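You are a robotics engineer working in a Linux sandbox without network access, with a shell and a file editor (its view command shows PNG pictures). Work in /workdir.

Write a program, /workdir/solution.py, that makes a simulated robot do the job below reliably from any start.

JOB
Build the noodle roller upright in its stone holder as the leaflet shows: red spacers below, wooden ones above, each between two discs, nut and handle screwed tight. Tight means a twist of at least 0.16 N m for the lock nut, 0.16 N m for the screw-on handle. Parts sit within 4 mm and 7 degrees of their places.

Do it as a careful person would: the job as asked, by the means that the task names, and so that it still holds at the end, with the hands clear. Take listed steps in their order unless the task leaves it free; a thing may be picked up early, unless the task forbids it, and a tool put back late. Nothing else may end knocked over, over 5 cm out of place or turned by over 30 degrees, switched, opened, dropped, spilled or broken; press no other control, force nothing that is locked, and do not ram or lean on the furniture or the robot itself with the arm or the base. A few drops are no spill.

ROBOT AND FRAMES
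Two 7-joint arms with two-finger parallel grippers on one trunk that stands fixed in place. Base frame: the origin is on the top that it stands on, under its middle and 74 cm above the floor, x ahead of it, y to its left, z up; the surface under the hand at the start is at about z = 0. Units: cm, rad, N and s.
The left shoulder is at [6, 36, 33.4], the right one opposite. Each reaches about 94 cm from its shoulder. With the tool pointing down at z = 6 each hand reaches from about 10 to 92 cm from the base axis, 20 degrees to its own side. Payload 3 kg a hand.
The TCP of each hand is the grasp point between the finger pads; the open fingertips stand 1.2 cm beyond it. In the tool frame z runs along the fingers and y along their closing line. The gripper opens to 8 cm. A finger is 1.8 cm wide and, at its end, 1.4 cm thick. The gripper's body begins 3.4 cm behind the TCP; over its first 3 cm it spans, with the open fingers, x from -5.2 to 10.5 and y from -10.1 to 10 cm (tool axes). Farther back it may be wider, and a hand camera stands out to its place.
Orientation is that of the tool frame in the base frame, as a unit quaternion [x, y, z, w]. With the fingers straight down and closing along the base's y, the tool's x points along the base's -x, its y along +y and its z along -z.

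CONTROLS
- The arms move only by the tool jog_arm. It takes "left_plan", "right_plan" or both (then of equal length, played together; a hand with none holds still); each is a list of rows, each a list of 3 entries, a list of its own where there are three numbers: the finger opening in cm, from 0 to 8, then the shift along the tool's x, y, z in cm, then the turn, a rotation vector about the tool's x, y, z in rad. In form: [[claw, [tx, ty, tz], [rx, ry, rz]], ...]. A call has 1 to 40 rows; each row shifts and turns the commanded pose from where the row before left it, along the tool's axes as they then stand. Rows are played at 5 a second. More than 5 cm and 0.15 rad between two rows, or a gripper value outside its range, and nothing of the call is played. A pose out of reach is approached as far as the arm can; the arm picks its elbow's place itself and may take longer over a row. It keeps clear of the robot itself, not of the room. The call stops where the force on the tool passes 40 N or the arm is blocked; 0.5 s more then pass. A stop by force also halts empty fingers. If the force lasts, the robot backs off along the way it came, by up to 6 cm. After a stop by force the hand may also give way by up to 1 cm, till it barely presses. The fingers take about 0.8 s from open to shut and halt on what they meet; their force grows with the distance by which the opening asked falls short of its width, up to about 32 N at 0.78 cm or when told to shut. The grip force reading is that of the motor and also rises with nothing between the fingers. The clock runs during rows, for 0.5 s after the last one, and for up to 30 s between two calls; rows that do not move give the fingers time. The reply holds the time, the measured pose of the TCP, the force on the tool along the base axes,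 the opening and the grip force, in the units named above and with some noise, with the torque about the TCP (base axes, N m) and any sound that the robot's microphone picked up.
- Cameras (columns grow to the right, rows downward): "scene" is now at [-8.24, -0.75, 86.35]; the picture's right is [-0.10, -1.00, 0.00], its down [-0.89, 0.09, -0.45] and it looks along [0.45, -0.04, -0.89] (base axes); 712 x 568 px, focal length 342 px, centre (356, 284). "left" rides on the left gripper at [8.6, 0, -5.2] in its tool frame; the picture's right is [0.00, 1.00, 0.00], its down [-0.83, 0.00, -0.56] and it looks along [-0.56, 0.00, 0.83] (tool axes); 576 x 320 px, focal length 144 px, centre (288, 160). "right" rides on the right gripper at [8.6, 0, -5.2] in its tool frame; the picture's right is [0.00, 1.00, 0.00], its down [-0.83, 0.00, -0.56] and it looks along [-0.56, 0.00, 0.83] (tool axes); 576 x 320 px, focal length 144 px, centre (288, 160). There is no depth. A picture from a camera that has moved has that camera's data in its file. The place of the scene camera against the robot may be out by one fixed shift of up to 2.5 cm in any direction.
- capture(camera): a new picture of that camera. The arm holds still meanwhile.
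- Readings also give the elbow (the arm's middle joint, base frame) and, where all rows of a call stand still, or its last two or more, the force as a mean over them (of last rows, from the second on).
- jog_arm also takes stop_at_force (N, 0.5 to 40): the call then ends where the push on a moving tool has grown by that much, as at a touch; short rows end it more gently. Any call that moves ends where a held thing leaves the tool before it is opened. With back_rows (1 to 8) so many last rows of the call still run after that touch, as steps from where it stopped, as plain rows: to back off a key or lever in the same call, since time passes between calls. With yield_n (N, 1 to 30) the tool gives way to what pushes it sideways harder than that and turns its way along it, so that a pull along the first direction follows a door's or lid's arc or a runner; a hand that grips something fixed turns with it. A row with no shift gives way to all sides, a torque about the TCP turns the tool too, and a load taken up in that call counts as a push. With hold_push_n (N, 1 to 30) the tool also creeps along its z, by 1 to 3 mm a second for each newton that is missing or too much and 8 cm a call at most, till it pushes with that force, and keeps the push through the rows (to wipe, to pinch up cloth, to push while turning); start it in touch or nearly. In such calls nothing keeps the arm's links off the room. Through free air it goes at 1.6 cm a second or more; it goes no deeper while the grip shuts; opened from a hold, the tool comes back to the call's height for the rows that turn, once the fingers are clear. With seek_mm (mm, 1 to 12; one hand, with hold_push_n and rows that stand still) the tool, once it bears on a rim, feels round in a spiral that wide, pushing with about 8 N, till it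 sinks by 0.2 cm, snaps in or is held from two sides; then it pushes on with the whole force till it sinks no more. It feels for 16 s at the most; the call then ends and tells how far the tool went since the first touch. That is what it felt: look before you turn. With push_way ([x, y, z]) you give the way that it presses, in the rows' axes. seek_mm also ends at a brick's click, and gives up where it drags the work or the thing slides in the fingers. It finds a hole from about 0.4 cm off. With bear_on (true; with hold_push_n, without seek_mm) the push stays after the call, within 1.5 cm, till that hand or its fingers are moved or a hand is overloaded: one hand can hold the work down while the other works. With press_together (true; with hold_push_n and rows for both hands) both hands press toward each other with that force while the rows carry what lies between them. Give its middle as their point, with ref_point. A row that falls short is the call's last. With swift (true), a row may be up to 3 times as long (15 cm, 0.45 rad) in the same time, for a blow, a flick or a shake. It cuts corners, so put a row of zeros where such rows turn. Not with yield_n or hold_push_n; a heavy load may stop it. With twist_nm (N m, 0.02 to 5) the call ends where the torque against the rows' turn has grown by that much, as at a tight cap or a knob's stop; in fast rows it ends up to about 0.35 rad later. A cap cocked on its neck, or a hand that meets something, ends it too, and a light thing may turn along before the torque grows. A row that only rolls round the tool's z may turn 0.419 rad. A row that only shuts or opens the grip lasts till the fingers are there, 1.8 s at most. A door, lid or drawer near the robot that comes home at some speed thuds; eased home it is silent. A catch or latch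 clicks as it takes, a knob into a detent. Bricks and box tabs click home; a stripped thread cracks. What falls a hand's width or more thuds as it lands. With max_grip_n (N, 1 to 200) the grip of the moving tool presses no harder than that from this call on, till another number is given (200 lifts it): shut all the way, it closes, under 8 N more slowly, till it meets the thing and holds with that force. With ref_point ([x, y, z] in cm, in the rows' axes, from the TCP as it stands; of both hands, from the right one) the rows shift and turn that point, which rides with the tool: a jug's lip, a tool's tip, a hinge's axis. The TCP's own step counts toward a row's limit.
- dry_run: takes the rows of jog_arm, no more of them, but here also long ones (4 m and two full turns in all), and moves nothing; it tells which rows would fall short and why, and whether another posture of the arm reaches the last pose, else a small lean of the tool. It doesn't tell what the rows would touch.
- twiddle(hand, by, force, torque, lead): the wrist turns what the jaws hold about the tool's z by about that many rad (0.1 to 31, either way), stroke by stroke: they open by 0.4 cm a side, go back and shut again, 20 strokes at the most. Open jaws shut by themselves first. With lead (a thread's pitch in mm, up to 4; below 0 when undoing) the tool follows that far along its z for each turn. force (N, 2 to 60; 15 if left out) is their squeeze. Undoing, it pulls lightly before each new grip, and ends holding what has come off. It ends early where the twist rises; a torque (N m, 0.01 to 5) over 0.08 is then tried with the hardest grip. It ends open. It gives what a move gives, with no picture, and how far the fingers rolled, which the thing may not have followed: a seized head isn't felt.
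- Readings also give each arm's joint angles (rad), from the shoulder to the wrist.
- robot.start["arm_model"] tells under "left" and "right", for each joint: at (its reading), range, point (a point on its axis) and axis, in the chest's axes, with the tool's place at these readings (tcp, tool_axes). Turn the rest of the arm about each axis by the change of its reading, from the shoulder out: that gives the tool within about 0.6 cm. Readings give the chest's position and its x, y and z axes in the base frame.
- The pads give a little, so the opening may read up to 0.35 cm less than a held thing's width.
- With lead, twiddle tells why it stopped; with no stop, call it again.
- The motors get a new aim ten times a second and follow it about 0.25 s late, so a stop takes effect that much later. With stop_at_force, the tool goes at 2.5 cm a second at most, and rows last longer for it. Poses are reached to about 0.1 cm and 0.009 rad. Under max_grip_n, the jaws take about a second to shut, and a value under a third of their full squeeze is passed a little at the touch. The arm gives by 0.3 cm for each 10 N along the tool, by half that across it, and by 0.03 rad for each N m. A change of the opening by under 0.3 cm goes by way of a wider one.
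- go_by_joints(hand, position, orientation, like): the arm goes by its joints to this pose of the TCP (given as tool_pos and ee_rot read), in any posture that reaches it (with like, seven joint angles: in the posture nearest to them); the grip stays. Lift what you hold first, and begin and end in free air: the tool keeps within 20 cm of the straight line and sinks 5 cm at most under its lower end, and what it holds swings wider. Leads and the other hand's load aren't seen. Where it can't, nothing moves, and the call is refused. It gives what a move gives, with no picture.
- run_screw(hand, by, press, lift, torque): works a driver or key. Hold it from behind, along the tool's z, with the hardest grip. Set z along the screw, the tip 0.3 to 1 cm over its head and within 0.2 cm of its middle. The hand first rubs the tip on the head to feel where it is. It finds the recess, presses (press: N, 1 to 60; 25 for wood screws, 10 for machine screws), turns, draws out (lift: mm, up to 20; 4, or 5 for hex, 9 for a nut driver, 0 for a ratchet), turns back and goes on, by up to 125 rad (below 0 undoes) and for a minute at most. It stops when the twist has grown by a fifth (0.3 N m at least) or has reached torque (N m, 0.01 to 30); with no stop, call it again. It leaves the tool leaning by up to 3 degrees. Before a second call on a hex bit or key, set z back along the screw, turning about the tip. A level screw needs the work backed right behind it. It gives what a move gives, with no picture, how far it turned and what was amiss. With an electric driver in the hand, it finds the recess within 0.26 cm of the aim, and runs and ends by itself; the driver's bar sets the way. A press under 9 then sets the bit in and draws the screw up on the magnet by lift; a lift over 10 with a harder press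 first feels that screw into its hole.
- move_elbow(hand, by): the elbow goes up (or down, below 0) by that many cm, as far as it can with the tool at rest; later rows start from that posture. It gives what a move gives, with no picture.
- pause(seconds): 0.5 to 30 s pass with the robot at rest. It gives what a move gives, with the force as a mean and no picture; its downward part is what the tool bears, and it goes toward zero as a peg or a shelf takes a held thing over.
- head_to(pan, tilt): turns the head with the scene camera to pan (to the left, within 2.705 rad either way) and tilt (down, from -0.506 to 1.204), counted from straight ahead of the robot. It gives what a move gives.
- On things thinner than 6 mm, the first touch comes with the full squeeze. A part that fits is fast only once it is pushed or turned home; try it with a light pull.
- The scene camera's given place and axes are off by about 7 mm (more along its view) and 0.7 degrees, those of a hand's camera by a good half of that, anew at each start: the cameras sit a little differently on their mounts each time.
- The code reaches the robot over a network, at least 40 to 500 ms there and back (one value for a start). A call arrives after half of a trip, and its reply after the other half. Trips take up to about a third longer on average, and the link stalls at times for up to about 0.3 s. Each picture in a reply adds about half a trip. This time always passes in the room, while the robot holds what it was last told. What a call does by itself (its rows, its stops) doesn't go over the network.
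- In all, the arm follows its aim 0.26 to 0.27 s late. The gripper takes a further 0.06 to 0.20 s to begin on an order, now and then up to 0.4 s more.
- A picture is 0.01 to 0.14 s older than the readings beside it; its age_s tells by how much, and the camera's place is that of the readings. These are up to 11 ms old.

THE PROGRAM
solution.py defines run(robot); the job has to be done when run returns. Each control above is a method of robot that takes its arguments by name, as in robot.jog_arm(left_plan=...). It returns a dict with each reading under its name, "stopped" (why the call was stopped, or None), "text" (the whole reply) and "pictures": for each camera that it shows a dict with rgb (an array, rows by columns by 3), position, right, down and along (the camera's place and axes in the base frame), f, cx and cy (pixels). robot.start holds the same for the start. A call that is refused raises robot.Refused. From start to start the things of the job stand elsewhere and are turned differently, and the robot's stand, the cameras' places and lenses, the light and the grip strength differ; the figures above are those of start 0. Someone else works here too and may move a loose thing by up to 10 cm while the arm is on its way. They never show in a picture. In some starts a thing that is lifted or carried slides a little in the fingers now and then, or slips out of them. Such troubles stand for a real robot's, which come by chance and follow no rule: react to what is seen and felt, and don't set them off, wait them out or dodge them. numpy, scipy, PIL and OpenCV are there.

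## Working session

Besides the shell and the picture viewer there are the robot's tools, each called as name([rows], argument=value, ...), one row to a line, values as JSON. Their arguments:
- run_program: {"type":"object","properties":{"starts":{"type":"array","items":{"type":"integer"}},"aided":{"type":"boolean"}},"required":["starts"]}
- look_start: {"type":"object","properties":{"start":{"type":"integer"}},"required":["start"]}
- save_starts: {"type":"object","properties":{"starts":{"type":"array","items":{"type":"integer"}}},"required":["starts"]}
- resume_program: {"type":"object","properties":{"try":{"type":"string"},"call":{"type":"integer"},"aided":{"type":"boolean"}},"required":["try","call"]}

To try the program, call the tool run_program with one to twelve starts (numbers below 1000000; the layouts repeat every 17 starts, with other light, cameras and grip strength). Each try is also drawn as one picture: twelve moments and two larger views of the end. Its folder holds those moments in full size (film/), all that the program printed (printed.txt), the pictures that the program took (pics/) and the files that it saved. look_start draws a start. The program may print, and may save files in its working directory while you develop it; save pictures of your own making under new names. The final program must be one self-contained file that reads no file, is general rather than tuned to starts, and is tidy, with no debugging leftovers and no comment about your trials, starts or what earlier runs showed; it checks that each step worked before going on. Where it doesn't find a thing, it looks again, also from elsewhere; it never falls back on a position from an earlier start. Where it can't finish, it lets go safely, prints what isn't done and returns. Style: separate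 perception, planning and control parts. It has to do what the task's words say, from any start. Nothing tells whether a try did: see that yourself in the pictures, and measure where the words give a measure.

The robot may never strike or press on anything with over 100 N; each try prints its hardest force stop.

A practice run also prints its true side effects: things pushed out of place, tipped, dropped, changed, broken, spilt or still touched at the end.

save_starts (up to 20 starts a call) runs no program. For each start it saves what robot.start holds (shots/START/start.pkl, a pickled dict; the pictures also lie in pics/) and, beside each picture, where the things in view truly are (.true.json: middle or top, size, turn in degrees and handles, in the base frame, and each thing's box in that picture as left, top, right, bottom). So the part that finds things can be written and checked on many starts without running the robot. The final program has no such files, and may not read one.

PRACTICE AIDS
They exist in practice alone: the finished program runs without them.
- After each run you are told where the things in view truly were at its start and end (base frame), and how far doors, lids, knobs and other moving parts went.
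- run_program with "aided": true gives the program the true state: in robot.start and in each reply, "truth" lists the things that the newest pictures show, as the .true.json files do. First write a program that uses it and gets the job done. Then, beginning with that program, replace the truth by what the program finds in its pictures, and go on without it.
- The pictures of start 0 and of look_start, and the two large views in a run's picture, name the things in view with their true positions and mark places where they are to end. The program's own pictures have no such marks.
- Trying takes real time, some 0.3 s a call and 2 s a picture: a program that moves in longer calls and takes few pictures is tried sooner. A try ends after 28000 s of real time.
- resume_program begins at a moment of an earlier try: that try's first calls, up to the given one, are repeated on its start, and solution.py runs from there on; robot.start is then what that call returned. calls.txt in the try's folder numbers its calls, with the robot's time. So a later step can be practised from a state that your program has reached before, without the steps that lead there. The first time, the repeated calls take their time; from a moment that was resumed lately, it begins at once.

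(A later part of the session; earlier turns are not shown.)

```bash
cd /workdir; cat src/a_head.py src/b_see.py | head -c 29000
```

```text
"""Builds the noodle roller in its stone holder.

The order is the leaflet's: spindle, three times a disc and a red spacer, three times a disc
and a wooden spacer, the last disc, the lock nut, the handle.  Lengths are in cm, angles in rad.
The file has five parts: geometry, perception, planning, control and the job itself.
"""
from collections import Counter
from dataclasses import dataclass, field, replace

import cv2
import numpy as np
from scipy import ndimage
from scipy.optimize import least_squares
from scipy.spatial.transform import Rotation

# ======================================================================================
# Geometry and the parts' measures
# ======================================================================================

EX, EY, UP = np.eye(3)
SIDES = ("left", "right")


def unit(v):
    v = np.asarray(v, float)
    return v / np.linalg.norm(v, axis=-1, keepdims=True)


def turn(vector):
    """Rotation matrix of a rotation vector."""
    return Rotation.from_rotvec(vector).as_matrix()


def turn_vector(matrix):
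    return Rotation.from_matrix(matrix).as_rotvec()


def heading(angle):
    return np.array([np.cos(angle), np.sin(angle), 0.0])


def pointing_down(yaw, lean=0.0, roll=0.0):
    """Tool axes with the camera looking toward `yaw`; `lean` swings the fingertips that way."""
    return turn(UP * yaw) @ turn(EX * roll) @ turn(-EY * lean) @ np.diag([-1.0, 1.0, -1.0])


def pointing_sideways(bearing, dip):
    """Tool axes with the camera on top and the fingers toward `bearing`, `dip` below level."""
    forward = heading(bearing) * np.cos(dip) - UP * np.sin(dip)
    top = heading(bearing) * np.sin(dip) + UP * np.cos(dip)
    return np.array([top, np.cross(forward, top), forward]).T


def turn_onto(start, end):
    """The smallest rotation that takes one direction to another."""
    normal = np.cross(start, end)
    return turn(normal * np.arctan2(np.linalg.norm(normal), start @ end) / max(np.linalg.norm(normal), 1e-9))


def square_to(axis):
    """Two unit vectors square to `axis` and to each other."""
    first = unit(np.cross(EY if abs(axis[1]) < 0.9 else EX, axis))
    return first, np.cross(axis, first)


@dataclass
class Pose:
    p: np.ndarray
    R: np.ndarray

    def to_base(self, point):
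        return np.asarray(point) @ self.R.T + self.p

    def to_tool(self, point):
        return (np.asarray(point) - self.p) @ self.R

    def moved(self, shift):
        return Pose(self.p + shift, self.R)

    def turned(self, vector, about):
        rotation = turn(vector)
        return Pose(about + rotation @ (self.p - about), rotation @ self.R)

    def inverse(self):
        return Pose(-self.p @ self.R, self.R.T)

    def apart(self, other):
        """How far two poses differ, a turn counting as its arc at 5 cm."""
        return np.linalg.norm(self.p - other.p) + 5 * np.linalg.norm(turn_vector(self.R.T @ other.R))


@dataclass(frozen=True)
class Kind:
    """A round part: `rings` (height from its middle, radius) span the piece of it that has
    the `colour`; `face` lists the radii of the edges on an end face."""
    name: str
    colour: str
    radius: float
    length: float
    rings: tuple
    face: tuple = ()


def drum(name, colour, radius, length, face=()):
    return Kind(name, colour, radius, length, ((-length / 2, radius), (length / 2, radius)), face)


DISC = Kind("disc", "gold", 2.6, 0.6, ((0.0, 2.6),))
RED = drum("red spacer", "red", 1.4, 1.25, (0.62, 1.4))
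WOOD = drum("wooden spacer", "wood", 1.4, 2.5, (0.62, 1.4))
NUT = drum("lock nut", "steel", 1.42, 1.1, (0.52, 1.38))
HANDLE = Kind("handle", "green", 1.3, 8.0, ((-2.6, 1.25), (3.5, 1.3), (4.0, 1.0)))
HOLDER = drum("holder", "stone", 5.6, 5.0, (1.55, 5.6))
GRIP = Kind("spindle's grip", "green", 1.3, 6.8, ((-3.4, 1.0), (-2.9, 1.3), (3.4, 1.25)))
THREAD = Kind("spindle's thread", "steel", 0.5, 3.0, ((-1.6, 0.5), (1.3, 0.5), (1.5, 0.38)), (0.38,))
SPINDLE = drum("spindle", "steel", 0.5, 26.4)
PEG = drum("peg", "wood", 1.0, 2.4)
FERRULE_AT = -3.3                                     # the middle of the handle's steel end
GRIP_AT, THREAD_AT = -9.75, 11.7                      # from the spindle's middle toward its tip
SPINDLE_SLOPE = -0.045                                # lying on its grip and its tip
LEAFLET_WIDTH, LEAFLET_DEPTH, LEAFLET_HEIGHT = 42.0, 19.3, 26.5
LEAFLET_LEAN = 13.8                                   # its top edge is this far behind its foot
PEG_HEIGHT = 2.2                                      # of a disc's middle on its peg
BOARD_HEIGHT, BOARD_MARGIN = 1.0, 3.2                 # the board reaches this far beyond the outer pegs
STACK = [DISC, RED] * 3 + [DISC, WOOD] * 3 + [DISC]   # from the bottom up
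BORE_FLOOR, COLLAR_TOP = 1.0, 9.0                     # heights with the spindle in its holder
TIP_HEIGHT = BORE_FLOOR + SPINDLE.length
SEATS = {NUT: 25.3, HANDLE: 29.9}                     # of their middles when screwed home
TRAVEL = 0.9                                          # from where the thread takes to the seat
PITCH = 0.15


@dataclass(eq=False)
class Thing:
    """A part with the place of its middle and its axis."""
    kind: Kind
    centre: np.ndarray
    axis: np.ndarray = field(default_factory=UP.copy)

    def ring(self, height, radius, count=48):
        first, second = square_to(self.axis)
        angles = np.linspace(0, 2 * np.pi, count, endpoint=False)[:, None]
        return self.centre + height * self.axis + radius * (np.cos(angles) * first + np.sin(angles) * second)

    def at(self, centre):
        return Thing(self.kind, np.asarray(centre, float), self.axis)

    def piece(self, kind, offset):
        return Thing(kind, self.centre + offset * self.axis, self.axis)

    def carried(self, pose):
        return Thing(self.kind, pose.to_base(self.centre), pose.R @ self.axis)

    @property
    def foot(self):
        return self.centre - self.kind.length / 2 * self.axis

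    @property
    def upright(self):
        return abs(self.axis[2]) > 0.7

    @property
    def level(self):
        return self.axis[2] > 0.998

    def rods(self):
        """Rounded rods (end, end, radius) that stand in for the thing."""
        if self.kind is SPINDLE:
            return self.piece(GRIP, GRIP_AT).rods() + [(self.foot, 2 * self.centre - self.foot, SPINDLE.radius)]
        half = max(self.kind.length / 2 - 0.6 * self.kind.radius, 0.01) * self.axis
        return [(self.centre - half, self.centre + half, self.kind.radius)]


def rod_distance(points, rods):
    """Distance from points to the nearest of some rods."""
    gap = np.full(points.shape[:-1], np.inf)
    for start, end, radius in rods:
        line, offset = np.subtract(end, start), points - start
        along = np.clip(offset @ line / (line @ line), 0, 1)
        gap = np.minimum(gap, np.linalg.norm(offset - along[..., None] * line, axis=-1) - radius)
    return gap


def drum_distance(points, centre, radius, top):
    """Distance from points to an upright drum on the table."""
    out, over = np.hypot(points[..., 0] - centre[0], points[..., 1] - centre[1]) - radius, points[..., 2] - top
    return np.hypot(out.clip(0), over.clip(0)) + np.maximum(out, over).clip(None, 0)


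def post_distance(points):
    """Distance to the post that carries the head: to its bracket, its foot or its pole."""
    bracket = np.linalg.norm((np.abs(points - (-3, 0, 6)) - (9.1, 2.8, 6)).clip(0), axis=-1)
    pole = rod_distance(points, [((-1, 0, 10), (-16, 0, 90), 3.2)])
    return np.min([bracket, drum_distance(points, (0, 0), 5.5, 3.0), pole], 0)


def trunk_distance(points, berth=0.0):
    """Distance to the post or to an arm's foot, which gets a `berth`."""
    feet = [drum_distance(points, (3.0, y), 10.0, 16.0) - berth for y in (-36.0, 36.0)]
    return np.min(feet + [post_distance(points) - 0.5], 0)


def leaflet_wedge(foot, yaw):
    """The leaflet on its stand as planes (normals, offsets), from the middle of its foot."""
    back, along = heading(yaw), heading(yaw + np.pi / 2)
    slopes = [unit(LEAFLET_LEAN * UP - LEAFLET_HEIGHT * back),
              unit((LEAFLET_DEPTH - LEAFLET_LEAN - 1) * UP + LEAFLET_HEIGHT * back)]
    normals = np.array(slopes + [along, -along, UP])
    corners = foot + np.array([0 * UP, LEAFLET_DEPTH * back, LEAFLET_WIDTH / 2 * along,
                               -LEAFLET_WIDTH / 2 * along, LEAFLET_HEIGHT * UP])
    return normals, (normals * corners).sum(1)


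def board_wedge(pegs):
    """The board that carries the pegs as planes (normals, offsets)."""
    places = np.array([peg.centre for peg in pegs])
    yaw = np.radians(cv2.minAreaRect(np.float32(places[:, :2]))[2])
    normals = np.array([heading(yaw + angle) for angle in np.arange(4) * np.pi / 2])
    return np.vstack([normals, UP]), np.r_[(places @ normals.T).max(0) + BOARD_MARGIN, BOARD_HEIGHT]


def column(centre, radius, top):
    """An upright column as planes (normals, offsets)."""
    normals = np.array([heading(angle) for angle in np.arange(12) * np.pi / 6] + [UP])
    return normals, np.r_[normals[:12] @ centre + radius, top]


# ======================================================================================
# Perception
# ======================================================================================

# The mix of red, green and blue in which each colour stands out; for greys, plain brightness.
TONES = {"red": (1, -0.5, -0.5), "green": (-0.8, 1, -0.2), "gold": (0.4, 0.6, -1), "wood": (0.7, 0.3, -0.8),
         "glaring gold": (0, 1, -0.5), "steel": (0.3, 0.4, 0.3), "stone": (0.3, 0.4, 0.3)}
GREYS = ("steel", "stone")
ASKEW = 0.12                # a disc that seems to tilt less than this lies level
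TABLE = np.mgrid[10:48:1.5, -45:40:1.5, 0:1].reshape(3, -1).T


def sample(image, pixels):
    """Values of an image between its pixels."""
    return ndimage.map_coordinates(image, np.moveaxis(pixels[..., ::-1], -1, 0), order=1, mode="nearest")


class Picture:
    """One picture of a camera. `mount` is the camera's shift and turn against its stated
    place; it is shared by all pictures of that camera, so a better value improves them all."""
    COARSE = 4

    def __init__(self, shot, mount, balls):
        self.stated = Pose(np.array(shot["position"], float),
                           Rotation.from_matrix(np.array([shot["right"], shot["down"], shot["along"]]).T).as_matrix())
        self.mount, self.focal, self.middle = mount, shot["f"], np.array([shot["cx"], shot["cy"]]) - 0.5
        self.size = np.array(shot["rgb"].shape[1::-1])
        self.robot_depth = self._depth_of(*balls)
        self.rgb = self._balanced(shot["rgb"].astype(np.float32))
        self.maps = {}

    def camera(self, mount=None):
        mount = self.mount if mount is None else mount
        return Pose(self.stated.to_base(mount[:3]), self.stated.R @ turn(mount[3:]))

    def project(self, points, mount=None):
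        local = self.camera(mount).to_tool(points)
        return self.middle + self.focal * local[..., :2] / local[..., 2:].clip(0.5)

    def rays(self, pixels):
        flat = (pixels - self.middle) / self.focal
        return unit(np.concatenate([flat, np.ones_like(flat[..., :1])], -1)) @ self.camera().R.T

    def inside(self, pixels, border=2):
        return ((pixels >= border) & (pixels < self.size - 1 - border)).all(-1)

    def sees(self, points, wedges=()):
        """Whether points are in the picture and hidden neither by the robot nor by the leaflet."""
        camera, pixels = self.camera(), self.project(points)
        lines = points - camera.p
        cells = (np.clip(pixels, 0, self.size - 1) / self.COARSE).astype(int)
        clear = np.linalg.norm(lines, axis=-1) < self.robot_depth[cells[..., 1], cells[..., 0]]
        for normals, offsets in wedges:
            slope = lines @ normals.T
            share = (offsets - normals @ camera.p) / np.where(slope == 0, 1e-9, slope)
            clear &= np.where(slope < 0, share, 0).max(-1) > np.where(slope >= 0, share, 1).min(-1).clip(None, 1)
        return clear & self.inside(pixels) & (lines @ camera.R[:, 2] > 1.5)

    def _depth_of(self, centres, radii):
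        grid = np.stack(np.meshgrid(*(np.arange(0, n, self.COARSE) + self.COARSE / 2 for n in self.size)), -1)
        offsets = centres - self.camera().p
        outside = np.linalg.norm(offsets, axis=1) > radii + 1
        along = self.rays(grid) @ offsets[outside].T
        hit = (along > 0) & ((offsets[outside] ** 2).sum(1) - along ** 2 < radii[outside] ** 2)
        return np.where(hit, along, np.inf).min(-1)

    def _balanced(self, rgb):
        """The picture with the table turned neutral grey."""
        pixels = self.project(TABLE[self.sees(TABLE)]).round().astype(int)
        table = rgb[pixels[:, 1], pixels[:, 0]] if len(pixels) > 60 else rgb[::4, ::4].reshape(-1, 3)
        logs = np.log(table + 4)
        return rgb / np.exp(np.median(logs - logs[:, 1:2], 0))

    def tone(self, colour):
        if ("tone", colour) not in self.maps:
            self.maps["tone", colour] = ndimage.gaussian_filter(self.rgb @ np.float32(TONES[colour]), 0.7)
        return self.maps["tone", colour]

    def edges(self):
        """Edge directions as doubled angles, with a length from 0 (flat) to 1 (sharp)."""
        if "edges" not in self.maps:
            down, right = np.gradient(self.tone("steel"))
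            slope = right + 1j * down
            self.maps["edges"] = ndimage.gaussian_filter(slope ** 2 / (np.abs(slope) ** 2 + 12), 0.7)
        return self.maps["edges"]

    def glints(self):
        """How fast the brightness changes, from 0 to 1; 0 on coloured parts."""
        if "glints" not in self.maps:
            slope = np.hypot(*np.gradient(np.log(ndimage.gaussian_filter(self.rgb.min(-1), 0.7) + 10)))
            coloured = ndimage.maximum_filter(self.mask("red") + self.mask("green") + self.mask("gold"), 3) > 0
            self.maps["glints"] = (slope / 0.12).clip(0, 1) * ~coloured
        return self.maps["glints"]

    def mask(self, colour):
        """1 where the picture has this colour, else 0."""
        if ("mask", colour) not in self.maps:
            logs = np.log(ndimage.gaussian_filter(self.rgb, (0.6, 0.6, 0)) + 4)
            a, b = logs[..., 0] - logs[..., 1], logs[..., 1] - logs[..., 2]
            clipped = 0.04 * (logs[..., 0] > 5.4)        # what the red may have lost in a glare
            masks = {"red": a - 1.5 * b.clip(0) > 0.3, "green": (a < -0.2) & (b > 0),
                     "gold": (b > 0.42) & (b > 2.1 * a) & (a > -0.05),
                     "wood": (a > 0.04) & (a < 0.4) & (b > 0.12) & (b < 0.6) & (b > 1.1 * a)
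                     & (b < 3 * (a + clipped)),
                     "paper": (a + 2 * b > 0.1) & (a + 2 * b < 0.42)}
            masks["gold"] |= ndimage.binary_dilation(masks["gold"], iterations=3) & (logs[..., 1] > 5.25)    # glints
            self.maps.update({("mask", name): mask.astype(np.float32) for name, mask in masks.items()})
        return self.maps["mask", colour]


def trace(corners, spacing):
    """Evenly spaced points on a closed convex curve and their outward normals."""
    hull = cv2.convexHull(corners.astype(np.float32))[:, 0].astype(float)
    steps = np.roll(hull, -1, 0) - hull
    lengths = np.linalg.norm(steps, axis=1).clip(1e-6)
    ends = np.cumsum(lengths)
    count = int(np.clip(ends[-1] / spacing, 12, 110))
    marks = (np.arange(count) + 0.5) * ends[-1] / count
    side = np.searchsorted(ends, marks)
    along = steps[side] / lengths[side, None]
    return hull[side] + along * (marks - ends[side] + lengths[side])[:, None], along[:, ::-1] * (1, -1)


def outline(picture, thing):
    """Pixels and normals of a thing's edges, and which of them belong to its silhouette."""
    kind = thing.kind
    curves = [trace(picture.project(np.vstack([thing.ring(*ring) for ring in kind.rings])), 1.2)]
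    height = (picture.camera().p - thing.centre) @ thing.axis
    if abs(height) > kind.length / 2 + 1:
        faces = [trace(picture.project(thing.ring(np.sign(height) * kind.length / 2, r)), 1.2) for r in kind.face]
        hull = curves[0][0].astype(np.float32)
        for pixels, normals in faces:
            depth = np.array([cv2.pointPolygonTest(hull, tuple(pixel), True) for pixel in pixels])
            curves.append((pixels[depth > 1.2], normals[depth > 1.2]))
    pixels, normals = (np.vstack(part) for part in zip(*curves))
    return pixels, normals, np.arange(len(pixels)) < len(curves[0][0])


@dataclass
class Sighting:
    """Where the middle of a thing lies in a picture; `weight` turns a pixel error into standard errors."""
    picture: Picture
    pixel: np.ndarray
    weight: np.ndarray
    support: float

    def error(self, centre, mount=None):
        return self.weight @ (self.picture.project(centre, mount) - self.pixel)


def edge_strength(picture, colour, pixels, normals, rim):
    """How sharp an edge crosses each normal, from 0 to 1; a coloured rim has to fall off outward."""
    def slope(image):
        return sample(image, pixels - 0.7 * normals) - sample(image, pixels + 0.7 * normals)

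    strength = np.abs(slope(picture.tone("steel")))
    if colour not in GREYS:
        strength = np.where(rim, slope(picture.tone(colour)).clip(0), 0.5 * strength)
    return strength * picture.inside(pixels)


def sight(picture, thing, reach, wedges=()):
    """Finds a thing's outline within `reach` cm of where it is expected; None if it is not there."""
    if not picture.sees(thing.centre, wedges):
        return None
    pixels, normals, rim = outline(picture, thing)
    scale = picture.focal / picture.camera().to_tool(thing.centre)[2]
    wave = 0.2 * scale if thing.kind is DISC else 0.0
    span = max(reach * scale, 1.5)
    steps = np.linspace(-span, span, min(2 * int(span) + 3, 45))
    shifts = np.stack(np.meshgrid(steps, steps), -1).reshape(-1, 2)
    strength = edge_strength(picture, thing.kind.colour, pixels + shifts[:, None], normals, rim)
    scores = (strength / (strength + 10)).mean(1).reshape(len(steps), -1)
    scores = ndimage.gaussian_filter(scores, 0.5 * wave / (steps[1] - steps[0]), mode="nearest").ravel()
    shift = shifts[np.argmax(scores * (1 - 0.15 * (shifts ** 2).sum(1) / span ** 2))]
    middle = picture.project(thing.centre)
    stretch = (normals[:, :, None] * (pixels - middle)[:, None]).reshape(-1, 4)
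    design = np.column_stack([normals, rim, stretch])
    prior = np.r_[0.3, 0.3, 2.0, np.full(4, 60.0 if thing.kind is DISC else 1000.0)]
    fit = np.r_[shift, np.zeros(5)]
    for width in (2.5, 1.8, 1.5):
        offsets = np.linspace(-1, 1, 25) * (width + 1.5 * wave)
        start = pixels + fit[:2] + (design[:, 2:] @ fit[2:])[:, None] * normals
        strength = edge_strength(picture, thing.kind.colour, start + offsets[:, None, None] * normals, normals, rim)
        peak = strength.max(0).clip(1e-3)
        crest = (strength - 0.7 * peak).clip(0) * (np.abs(offsets[:, None] - offsets[strength.argmax(0)]) < 1.2)
        found = offsets @ crest / crest.sum(0).clip(1e-6)
        trust = peak ** 2 / (peak ** 2 + 25) * (strength[[0, -1]].max(0) < 0.95 * peak)
        step = np.zeros(7)
        for _ in range(4):
            weights = trust / (1 + ((found - design @ step) / (0.6 + wave)) ** 2)
            normal = design.T @ (weights[:, None] * design) + np.diag(prior)
            step = np.linalg.solve(normal, design.T @ (weights * found) - prior * np.r_[0, 0, fit[2:]])
        fit += step
    information = np.linalg.inv(np.linalg.inv(normal)[:2, :2] * (0.8 + wave) ** 2 + 0.15 ** 2 * np.eye(2))
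    return Sighting(picture, middle + fit[:2], np.linalg.cholesky(information).T, weights.mean())


def locate(thing, pictures, ways, wedges=(), support=0.35):
    """Moves a thing to where the pictures show it; None if they do not.
    Each row of `ways` is a direction in which it may be off, as long as its likely error."""
    ways, found = np.array(ways, float), thing
    for reach in (2 * np.linalg.norm(ways, axis=1).max(), 0.25):
        sightings = [sight(picture, found, reach, wedges) for picture in pictures]
        sightings = [sighting for sighting in sightings if sighting and sighting.support > support]
        if not sightings:
            return None

        def errors(x):
            return np.concatenate([sighting.error(thing.centre + x @ ways) for sighting in sightings] + [x])

        found = thing.at(thing.centre + least_squares(errors, np.zeros(len(ways)), loss="soft_l1", f_scale=2).x @ ways)
    return found


def level(doubt):
    """The ways in which a thing at a known height may be off."""
    return doubt * np.array([EX, EY])


def calibrate(things, pictures, wedges=()):
    """Improves the cameras' mounts and the things' places until all pictures agree.
    The things stand at known heights, and the pictures look at them from several sides."""
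    mounts = list({id(picture.mount): picture.mount for picture in pictures}.values())
    spread = np.tile([0.25, 0.25, 0.5, 0.006, 0.006, 0.006], len(mounts))
    for reach in (1.0, 0.4):
        seen = [(k, [id(m) for m in mounts].index(id(picture.mount)), sight(picture, thing, reach, wedges))
                for picture in pictures for k, thing in enumerate(things)
                if picture.focal * thing.kind.radius / np.linalg.norm(thing.centre - picture.stated.p) > 4
                and picture.sees(thing.ring(thing.kind.length / 2, thing.kind.radius, 8), wedges).all()]
        seen = [entry for entry in seen if entry[2] and entry[2].support > 0.6]
        before = np.array([thing.centre for thing in things])

        def errors(x):
            trial, shifts = x[:len(spread)].reshape(-1, 6), x[len(spread):].reshape(-1, 2)
            centres = before + np.column_stack([shifts, np.zeros(len(shifts))])
            return np.concatenate([sighting.error(centres[k], trial[m]) for k, m, sighting in seen]
                                  + [x[:len(spread)] / spread, 0.3 * shifts.ravel()])

        x = least_squares(errors, np.r_[np.ravel(mounts), np.zeros(2 * len(things))], loss="soft_l1",
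                          f_scale=1.5, x_scale=np.r_[spread, np.full(2 * len(things), 0.3)], max_nfev=15).x
        for mount, better in zip(mounts, x[:len(spread)].reshape(-1, 6)):
            mount[:] = better
        for thing, shift in zip(things, x[len(spread):].reshape(-1, 2)):
            thing.centre = thing.centre + (*shift, 0)


def table_grid(height, step, around=None, radius=0.0):
    """Points at one height over the whole table, or within `radius` of a point."""
    if around is None:
        return np.mgrid[4:67:step, -66:48:step, height:height + 0.5].reshape(3, -1).T
    offsets = np.mgrid[-radius:radius + 1e-6:step, -radius:radius + 1e-6:step, 0:1].reshape(3, -1).T
    return offsets + (*around[:2], height)


def vote(pictures, centres, radius, wedges, *scores):
    """The mean over the pictures that show each centre, near ones first, of the summed score(picture, centres)."""
    total, weights = np.zeros(len(centres)), np.full(len(centres), 0.03 * len(pictures))
    for picture in pictures:
        seen = picture.sees(centres, wedges)
        size = picture.focal * radius / np.linalg.norm(centres[seen] - picture.stated.p, axis=1)
        weight = ((size - 1.5) / 5).clip(0, 1)
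        total[seen] += weight * sum(score(picture, centres[seen]) for score in scores)
        weights[seen] += weight
    return total / weights


def colour_score(kind, axis):
    """Scores how well a patch of the kind's colour fills its silhouette and no more."""
    low, high = kind.rings[0][0], kind.rings[-1][0]
    angles = np.arange(12)[:, None, None] * np.pi / 6 + 0.1

    def score(picture, centres):
        rays = centres - picture.stated.p
        first = unit(np.cross(rays, axis + 1e-3 * EX))
        ways = np.cos(angles) * first + np.sin(angles) * unit(np.cross(rays, first))
        along = (ways @ axis)[..., None]
        middle = centres + (low + high) / 2 * axis
        rim = kind.radius * unit(ways - along * axis) + (high - low) / 2 * np.tanh(4 * along) * axis
        margin = 0.35 + 1.5 * np.linalg.norm(rays, axis=1, keepdims=True) / picture.focal
        mask = picture.mask(kind.colour)
        inner = sample(mask, picture.project(middle + np.array([0.8, 0.55])[:, None, None, None] * rim))
        return inner.mean((0, 1)) - 0.8 * sample(mask, picture.project(middle + rim + margin * ways)).mean(0)

    return score


def end_score(kind, axis):
    """Scores what tells how a part is turned: the dark bore in a spacer's end, the edges of a handle's ferrule."""
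    def ferrule(picture, centres):
        points = np.vstack([Thing(kind, np.zeros(3), axis).ring(FERRULE_AT + along, 0.8, 6) for along in (-0.5, 0)])
        return 0.3 * sample(np.abs(picture.edges()), picture.project(centres[:, None] + points)).mean(1)

    def bore(picture, centres):
        facing = unit(picture.stated.p - centres) @ axis
        ends = centres + np.sign(facing)[:, None] * kind.length / 2 * axis
        brightness, ring = picture.tone("steel"), Thing(kind, np.zeros(3), axis).ring(0.0, 0.95, 8)
        around = np.percentile(sample(brightness, picture.project(ends[:, None] + ring)), 20, axis=1)
        return (1 - sample(brightness, picture.project(ends)) / (around + 1)).clip(0, 0.3) * (np.abs(facing) > 0.3)

    if kind is HANDLE and axis[2] < 0.7:
        return ferrule
    return bore if kind.face else lambda picture, centres: 0.0


def edges_along(picture, lines):
    """How well edges run along each line of points."""
    pixels = picture.project(lines)
    steps = np.diff(pixels, axis=1) @ (1, 1j)
    edges = sample(picture.edges(), (pixels[:, 1:] + pixels[:, :-1]) / 2)
    return -(edges * np.exp(-2j * np.angle(steps))).real.mean(1)


def edge_score(*curves):
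    """Scores how well edges run along some curves, each given as points from the centre."""
    return lambda picture, centres: np.mean([edges_along(picture, centres[:, None] + curve) for curve in curves], 0)


def face_rings(kind):
    """The bore's and the rim's edge on the top of an upright thing, as closed curves from its centre."""
    rings = [Thing(kind, np.zeros(3)).ring(kind.length / 2, radius, count)
             for radius, count in zip(kind.face, (12, 24))]
    return [np.vstack([ring, ring[:1]]) for ring in rings]


def holder_score(picture, centres):
    """Scores the edges of the holder's bore, of its rim and of the near half of its foot."""
    bore, rim = (edges_along(picture, centres[:, None] + ring) for ring in face_rings(HOLDER))
    near = np.angle((picture.stated.p - centres) @ (1, 1j, 0))[:, None] + np.linspace(-1.35, 1.35, 13)
    foot = HOLDER.radius * (np.cos(near)[..., None] * EX + np.sin(near)[..., None] * EY) - HOLDER.length / 2 * UP
    return (bore + 2 * rim + edges_along(picture, centres[:, None] + foot)) / 4


def glint_score(picture, centres):
    """Scores glints on the nut's top and calm round it, for the nut may mirror the very grey of the table."""
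    nut = Thing(NUT, np.zeros(3))
    top, around = np.vstack([nut.ring(0.55, 0.55, 6), nut.ring(0.55, 1.2, 12)]), nut.ring(0.0, 2.6, 12)
    on, off = (sample(picture.glints(), picture.project(centres[:, None] + points)).mean(1) for points in (top, around))
    return on - off


def best_apart(scores, centres, floor, apart, count):
    """Numbers of the best-scoring centres that lie apart from each other."""
    chosen, scores = [], scores.copy()
    while len(chosen) < count and len(scores) and scores.max() > floor:
        chosen.append(int(np.argmax(scores)))
        scores[np.linalg.norm((centres - centres[chosen[-1]])[:, :2], axis=1) < apart] = -1
    return chosen


def rest_poses(kind):
    """The heights and axes at which a loose part can rest."""
    if kind is DISC:
        return [(PEG_HEIGHT, UP), (kind.length / 2, UP)]
    lying = [(kind.radius, heading(angle)) for angle in np.arange(24 if kind is HANDLE else 12) * np.pi / 12]
    return lying if kind is GRIP else [(kind.length / 2, UP)] + lying


def clear_of(grid, taken):
    rods = [rod for thing in taken for rod in thing.rods()]
    return grid[(rod_distance(grid, rods) > 0.6) & (trunk_distance(grid) > 1.5)]


def find_coloured(kind, pictures, wedges, count, taken=(), like=None):
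    """Up to `count` parts of one kind, the clearest first, away from the things already taken.
    With `like`, only those that lie near that thing and rest as it does."""
    def coloured(picture, points):
        return sample(ndimage.maximum_filter(picture.mask(kind.colour), 3), picture.project(points))

    places, scores, things = {}, [], []
    for number, (height, axis) in enumerate([(like.centre[2], like.axis)] if like else rest_poses(kind)):
        if height not in places:
            grid = table_grid(height, 0.35, like and like.centre, 3.0)
            places[height] = clear_of(grid[vote(pictures, grid, kind.radius, wedges, coloured) > 0.45], taken)
        votes = vote(pictures, places[height], kind.radius, wedges, colour_score(kind, axis)
```

```bash
cd /workdir; cat src/a_head.py src/b_see.py | tail -c +28900
```

```text
, taken)
        votes = vote(pictures, places[height], kind.radius, wedges, colour_score(kind, axis), end_score(kind, axis))
        votes -= 0.05 * (number > 0 and kind is not GRIP)
        for k in best_apart(votes, places[height], 0.4, 2.0, count + 3):
            scores.append(votes[k])
            things.append(Thing(kind, places[height][k], axis))
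    centres = np.array([thing.centre for thing in things])
    apart = max(1.8 * kind.radius, 0.7 * kind.length)
    return [things[k] for k in best_apart(np.array(scores), centres, 0.4, apart, count)]


def find_askew(disc, pictures, wedges):
    """A disc with its true height and tilt, for after a fall it may lean on a peg or on the board's edge."""
    pictures = [picture for picture in pictures if picture.sees(disc.ring(0.0, DISC.radius, 8), wedges).all()
                and np.linalg.norm(disc.centre - picture.stated.p) < 56]
    if len(pictures) < 2:
        return disc
    circle, random = Thing(DISC, np.zeros(3)).ring(0.0, 1.0, 24), np.random.default_rng(0)
    mean, spread = np.r_[disc.centre, 0, 0], np.array([0.6, 0.6, 0.8, 0.3, 0.3])
    for _ in range(10):
        trials = random.normal(mean, spread, (200, 5))
        spokes = np.einsum("nij,kj->nki", turn(trials[:, 3:] @ (EX, EY)), circle)
        inner, outer = (np.array([sample(picture.tone("glaring gold"), picture.project(trials[:, None, :3] + r * spokes))
                                  for picture in pictures]) for r in (DISC.radius - 0.25, DISC.radius + 0.25))
        scores = np.tanh((inner - outer) / 100).mean((0, 2))
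        best = trials[np.argsort(-scores)[:25]]
        mean, spread = best.mean(0), 1.15 * best.std(0)
    if np.linalg.norm(mean[3:]) > ASKEW:
        return Thing(DISC, mean[:3], turn(mean[3:] @ (EX, EY)) @ UP)
    heights = [z for z in (PEG_HEIGHT, BOARD_HEIGHT + DISC.length / 2, DISC.length / 2) if abs(z - mean[2]) < 0.25]
    return Thing(DISC, np.r_[mean[:2], (heights or mean[2:])[0]])


def find_holder(pictures, wedges, like=None):
    """The holder, with `like` near that place and most readily right there; None if nothing looks like it."""
    grid = clear_of(table_grid(HOLDER.length / 2, 0.5, like and like.centre, 12.0), [])
    votes = vote(pictures, grid, HOLDER.radius, wedges, holder_score)
    if like:
        votes += 0.1 * (np.linalg.norm(grid - like.centre, axis=1) < 1)
    return Thing(HOLDER, grid[np.argmax(votes)]) if votes.max() > 0.27 else None


def find_nut(pictures, wedges, taken, like=None):
    """The nut, away from the things already taken; None if nothing looks like it."""
    grid = clear_of(table_grid(NUT.length / 2, 0.3, like and like.centre, 3.0), taken)
    votes = vote(pictures, grid, NUT.radius, wedges, edge_score(*face_rings(NUT)), glint_score)
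    return Thing(NUT, grid[np.argmax(votes)]) if len(grid) and votes.max() > 0.52 else None


def find_spindle(pictures, wedges, like=None):
    """The lying spindle: a green grip with a straight shaft leading from it."""
    best, found = 0.3, None
    for grip in find_coloured(GRIP, pictures, wedges, 2, like=like and like.piece(GRIP, GRIP_AT)):
        grip = locate(grip, pictures, level(0.4), wedges) or grip
        bearing = np.arctan2(grip.axis[1], grip.axis[0])
        for angle in bearing + np.add.outer([0, np.pi], np.radians(np.arange(-16, 16.1, 0.6))).ravel():
            axis = unit(heading(angle) + SPINDLE_SLOPE * UP)
            spindle = Thing(SPINDLE, grip.centre - GRIP_AT * axis, axis)
            sides = [np.linspace(-7, 12, 20)[:, None] * axis + side * heading(angle + np.pi / 2)
                     for side in (-0.45, 0.45)]
            score = vote(pictures, spindle.centre[None], GRIP.radius, wedges, edge_score(*sides))[0]
            if score > best:
                best, found = score, spindle
    grip = found and locate(found.piece(GRIP, GRIP_AT), pictures, [0.8 * found.axis * (1, 1, 0)], wedges)
    return grip.piece(SPINDLE, -GRIP_AT) if grip else found


def leaflet_score(pictures, feet, yaw, band):
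    """Scores how well the paper's warm white ends along the leaflet's foot and the lower part of its sides."""
    back, along = heading(yaw), heading(yaw + np.pi / 2)
    rise = unit(LEAFLET_LEAN * back + LEAFLET_HEIGHT * UP)
    edges = [(np.linspace(-0.47, 0.47, 16)[:, None] * LEAFLET_WIDTH * along, rise, -back)]
    edges += [(np.arange(2, 14, 1.5)[:, None] * rise + LEAFLET_WIDTH / 2 * side, -side, side) for side in (along, -along)]
    total, count = 0.0, 10.0
    for picture in pictures:
        for line, *ways in edges:
            on, off = (sample(picture.mask("paper"), picture.project(feet[:, None] + line + band * way)) for way in ways)
            seen = picture.sees(feet[:, None] + line)
            total, count = total + ((on - off) * seen).sum(1), count + seen.sum(1)
    return total / count


def fit_leaflet(pictures, foot, yaw, band, spans):
    """The best foot and yaw within `spans` (along x, along y, of the turn) of the given ones, and their score."""
    xs, ys, turns = (np.arange(-span, span + 1e-6, step * band) for span, step in zip(spans, (0.7, 0.7, 0.03)))
    feet, yaws = foot + np.stack(np.meshgrid(xs, ys, 0.0), -1).reshape(-1, 3), yaw + turns
    scores = np.array([leaflet_score(pictures, feet, angle, band) for angle in yaws])
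    good_yaws, good_feet = np.nonzero(scores > scores.max() - 0.02)
    return feet[good_feet].mean(0), yaws[good_yaws].mean(), scores.max()


def find_leaflet(overview, pictures):
    """The leaflet as a wedge, roughly from the overview and then from the hands' pictures; None if it does not show."""
    foot, yaw, score = fit_leaflet([overview], np.array([51.0, -8.0, 0.0]), 0.0, 1.3, (15, 32, 0.4))
    for band, spans in ((1.0, (4.9, 4.9, 0.06)), (0.5, (0.7, 0.7, 0.015))):
        foot, yaw, _ = fit_leaflet([overview, *pictures], foot, yaw, band, spans)
    return leaflet_wedge(foot, yaw) if score > 0.45 else None


def refine(thing, pictures, wedges):
    """A roughly known loose part at its exact place; a lying one is first turned till its outline fits best."""
    def fit(trial):
        return sum(sighting.support for picture in pictures if (sighting := sight(picture, trial, 0.6, wedges)))

    if not thing.upright:
        swings = np.linspace(-0.28, 0.28, 15)
        trials = [Thing(thing.kind, thing.centre, turn(swing * UP) @ thing.axis) for swing in swings]
        thing = trials[np.argmax(ndimage.gaussian_filter([fit(trial) for trial in trials], 1.0))]
    return locate(thing, pictures, level(0.12 * thing.kind.radius + 0.15), wedges)


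def find_near(thing, pictures, wedges, others):
    """A loose thing again, close to where it was; None if it is gone."""
    if thing.kind is SPINDLE:
        found = find_spindle(pictures, wedges, thing)
        along = found and (found.centre - thing.centre) @ found.axis
        return found and found.at(found.centre - along * (abs(along) < 2) * found.axis)
    if thing.kind is NUT:
        rough = find_nut(pictures, wedges, others, thing)
    else:
        rough = next(iter(find_coloured(thing.kind, pictures, wedges, 1, others, thing)), None)
    return rough and refine(rough, pictures, wedges)


def find_tip(layout, pictures, doubt):
    """The standing spindle's tip near where it was, by its thread or by the nut on it; None if it does not show."""
    kind, height = (NUT, SEATS[NUT]) if NUT in layout.mounted else (THREAD, TIP_HEIGHT - THREAD.length / 2)
    mark = locate(Thing(kind, np.r_[layout.tip[:2], height]), pictures, level(doubt), support=0.3)
    return mark and np.r_[mark.centre[:2], TIP_HEIGHT]


def find_held(held, pose, picture):
    """A held part again, in tool axes; None if it does not show."""
    across = np.cross(pose.R[:, 1], pose.R @ held.axis)
    found = locate(held.carried(pose), [picture], [0.4 * across, 0.05 * pose.R[:, 1]])
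    return found and found.carried(pose.inverse())


def share_coloured(picture, colours, points):
    """The share of the points that show one of the colours."""
    return np.max([sample(picture.mask(colour), picture.project(points)) for colour in colours], 0).mean()


@dataclass
class Layout:
    """Where things stand. `tip` is known once the spindle stands; `mounted` is what it carries.
    The `pegs` of the discs' board are where the discs were first seen."""
    leaflet: tuple = None
    holder: Thing = None
    loose: list = field(default_factory=list)
    tip: np.ndarray = None
    mounted: list = field(default_factory=list)
    pegs: list = field(default_factory=list)

    def wanted(self):
        """How many parts of each kind should lie about."""
        return Counter(STACK + [NUT, HANDLE] + [SPINDLE] * (self.tip is None)) - Counter(self.mounted)

    def missing(self):
        return self.wanted() - Counter(thing.kind for thing in self.loose)

    def stack_top(self):
        return COLLAR_TOP + sum(kind.length for kind in self.mounted)

    def wedges(self):
        """What may hide a loose part."""
        wedges = [self.leaflet, column(self.holder.centre, HOLDER.radius, HOLDER.length)]
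        if self.tip is not None:
            wedges += [column(self.tip, DISC.radius + 0.4, self.stack_top() + WOOD.length)]
        return wedges

    def parts(self, kind):
        return [thing for thing in self.loose if thing.kind is kind]

    def others(self, thing):
        return [other for other in self.loose if other is not thing]

    def survey(self, overview, pictures):
        """Finds everything afresh in the hands' pictures; tells whether the leaflet and the holder show."""
        self.leaflet = find_leaflet(overview, pictures) or self.leaflet
        holder = self.leaflet and find_holder(pictures, [self.leaflet], self.holder)
        if holder is None:
            return False
        holder = locate(holder, pictures, level(0.5), [self.leaflet]) or holder
        if self.tip is not None and np.linalg.norm(holder.centre - self.holder.centre) > 0.6:
            self.tip = self.tip + holder.centre - self.holder.centre
        self.holder, wanted = holder, self.wanted()
        wedges = self.wedges()
        found = [find_spindle(pictures, wedges)] if wanted[SPINDLE] else []
        for kind in (DISC, RED, WOOD, HANDLE):
            found += find_coloured(kind, pictures, wedges, wanted[kind], [holder, *filter(None, found)])
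        if wanted[NUT]:
            found.append(find_nut(pictures, wedges, [holder, *self.pegs, *filter(None, found)]))
        found = [find_askew(thing, pictures, wedges) if thing.kind is DISC and self.pegs else thing
                 for thing in filter(None, found)]
        self.loose = [thing if thing.kind is SPINDLE else refine(thing, pictures, wedges) or thing for thing in found]
        return True

    def disturbed(self, picture):
        """Whether the picture shows bare table where a coloured part should lie."""
        for thing in self.loose:
            body = thing.piece(GRIP, GRIP_AT) if thing.kind is SPINDLE else thing
            points = body.ring(0.2 * body.kind.length, 0.7 * body.kind.radius, 12)
            size = picture.focal * body.kind.radius / np.linalg.norm(body.centre - picture.stated.p)
            if body.kind.colour not in GREYS and size > 4 and picture.sees(points, self.wedges()).all():
                if share_coloured(picture, ("red", "green", "gold", "wood"), points) < 0.1:
                    return True
        return False

    def shows_on_top(self, picture, kind):
        """Whether a part of this kind lies on top of the stack."""
        top = Thing(kind, np.r_[self.tip[:2], self.stack_top() + kind.length])
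        points = top.ring(0.0, 1.9 if not self.mounted else 1.05, 24)
        near = (points - top.centre) @ (picture.stated.p - top.centre) > 0
        return share_coloured(picture, [kind.colour], points[near]) > 0.4
```

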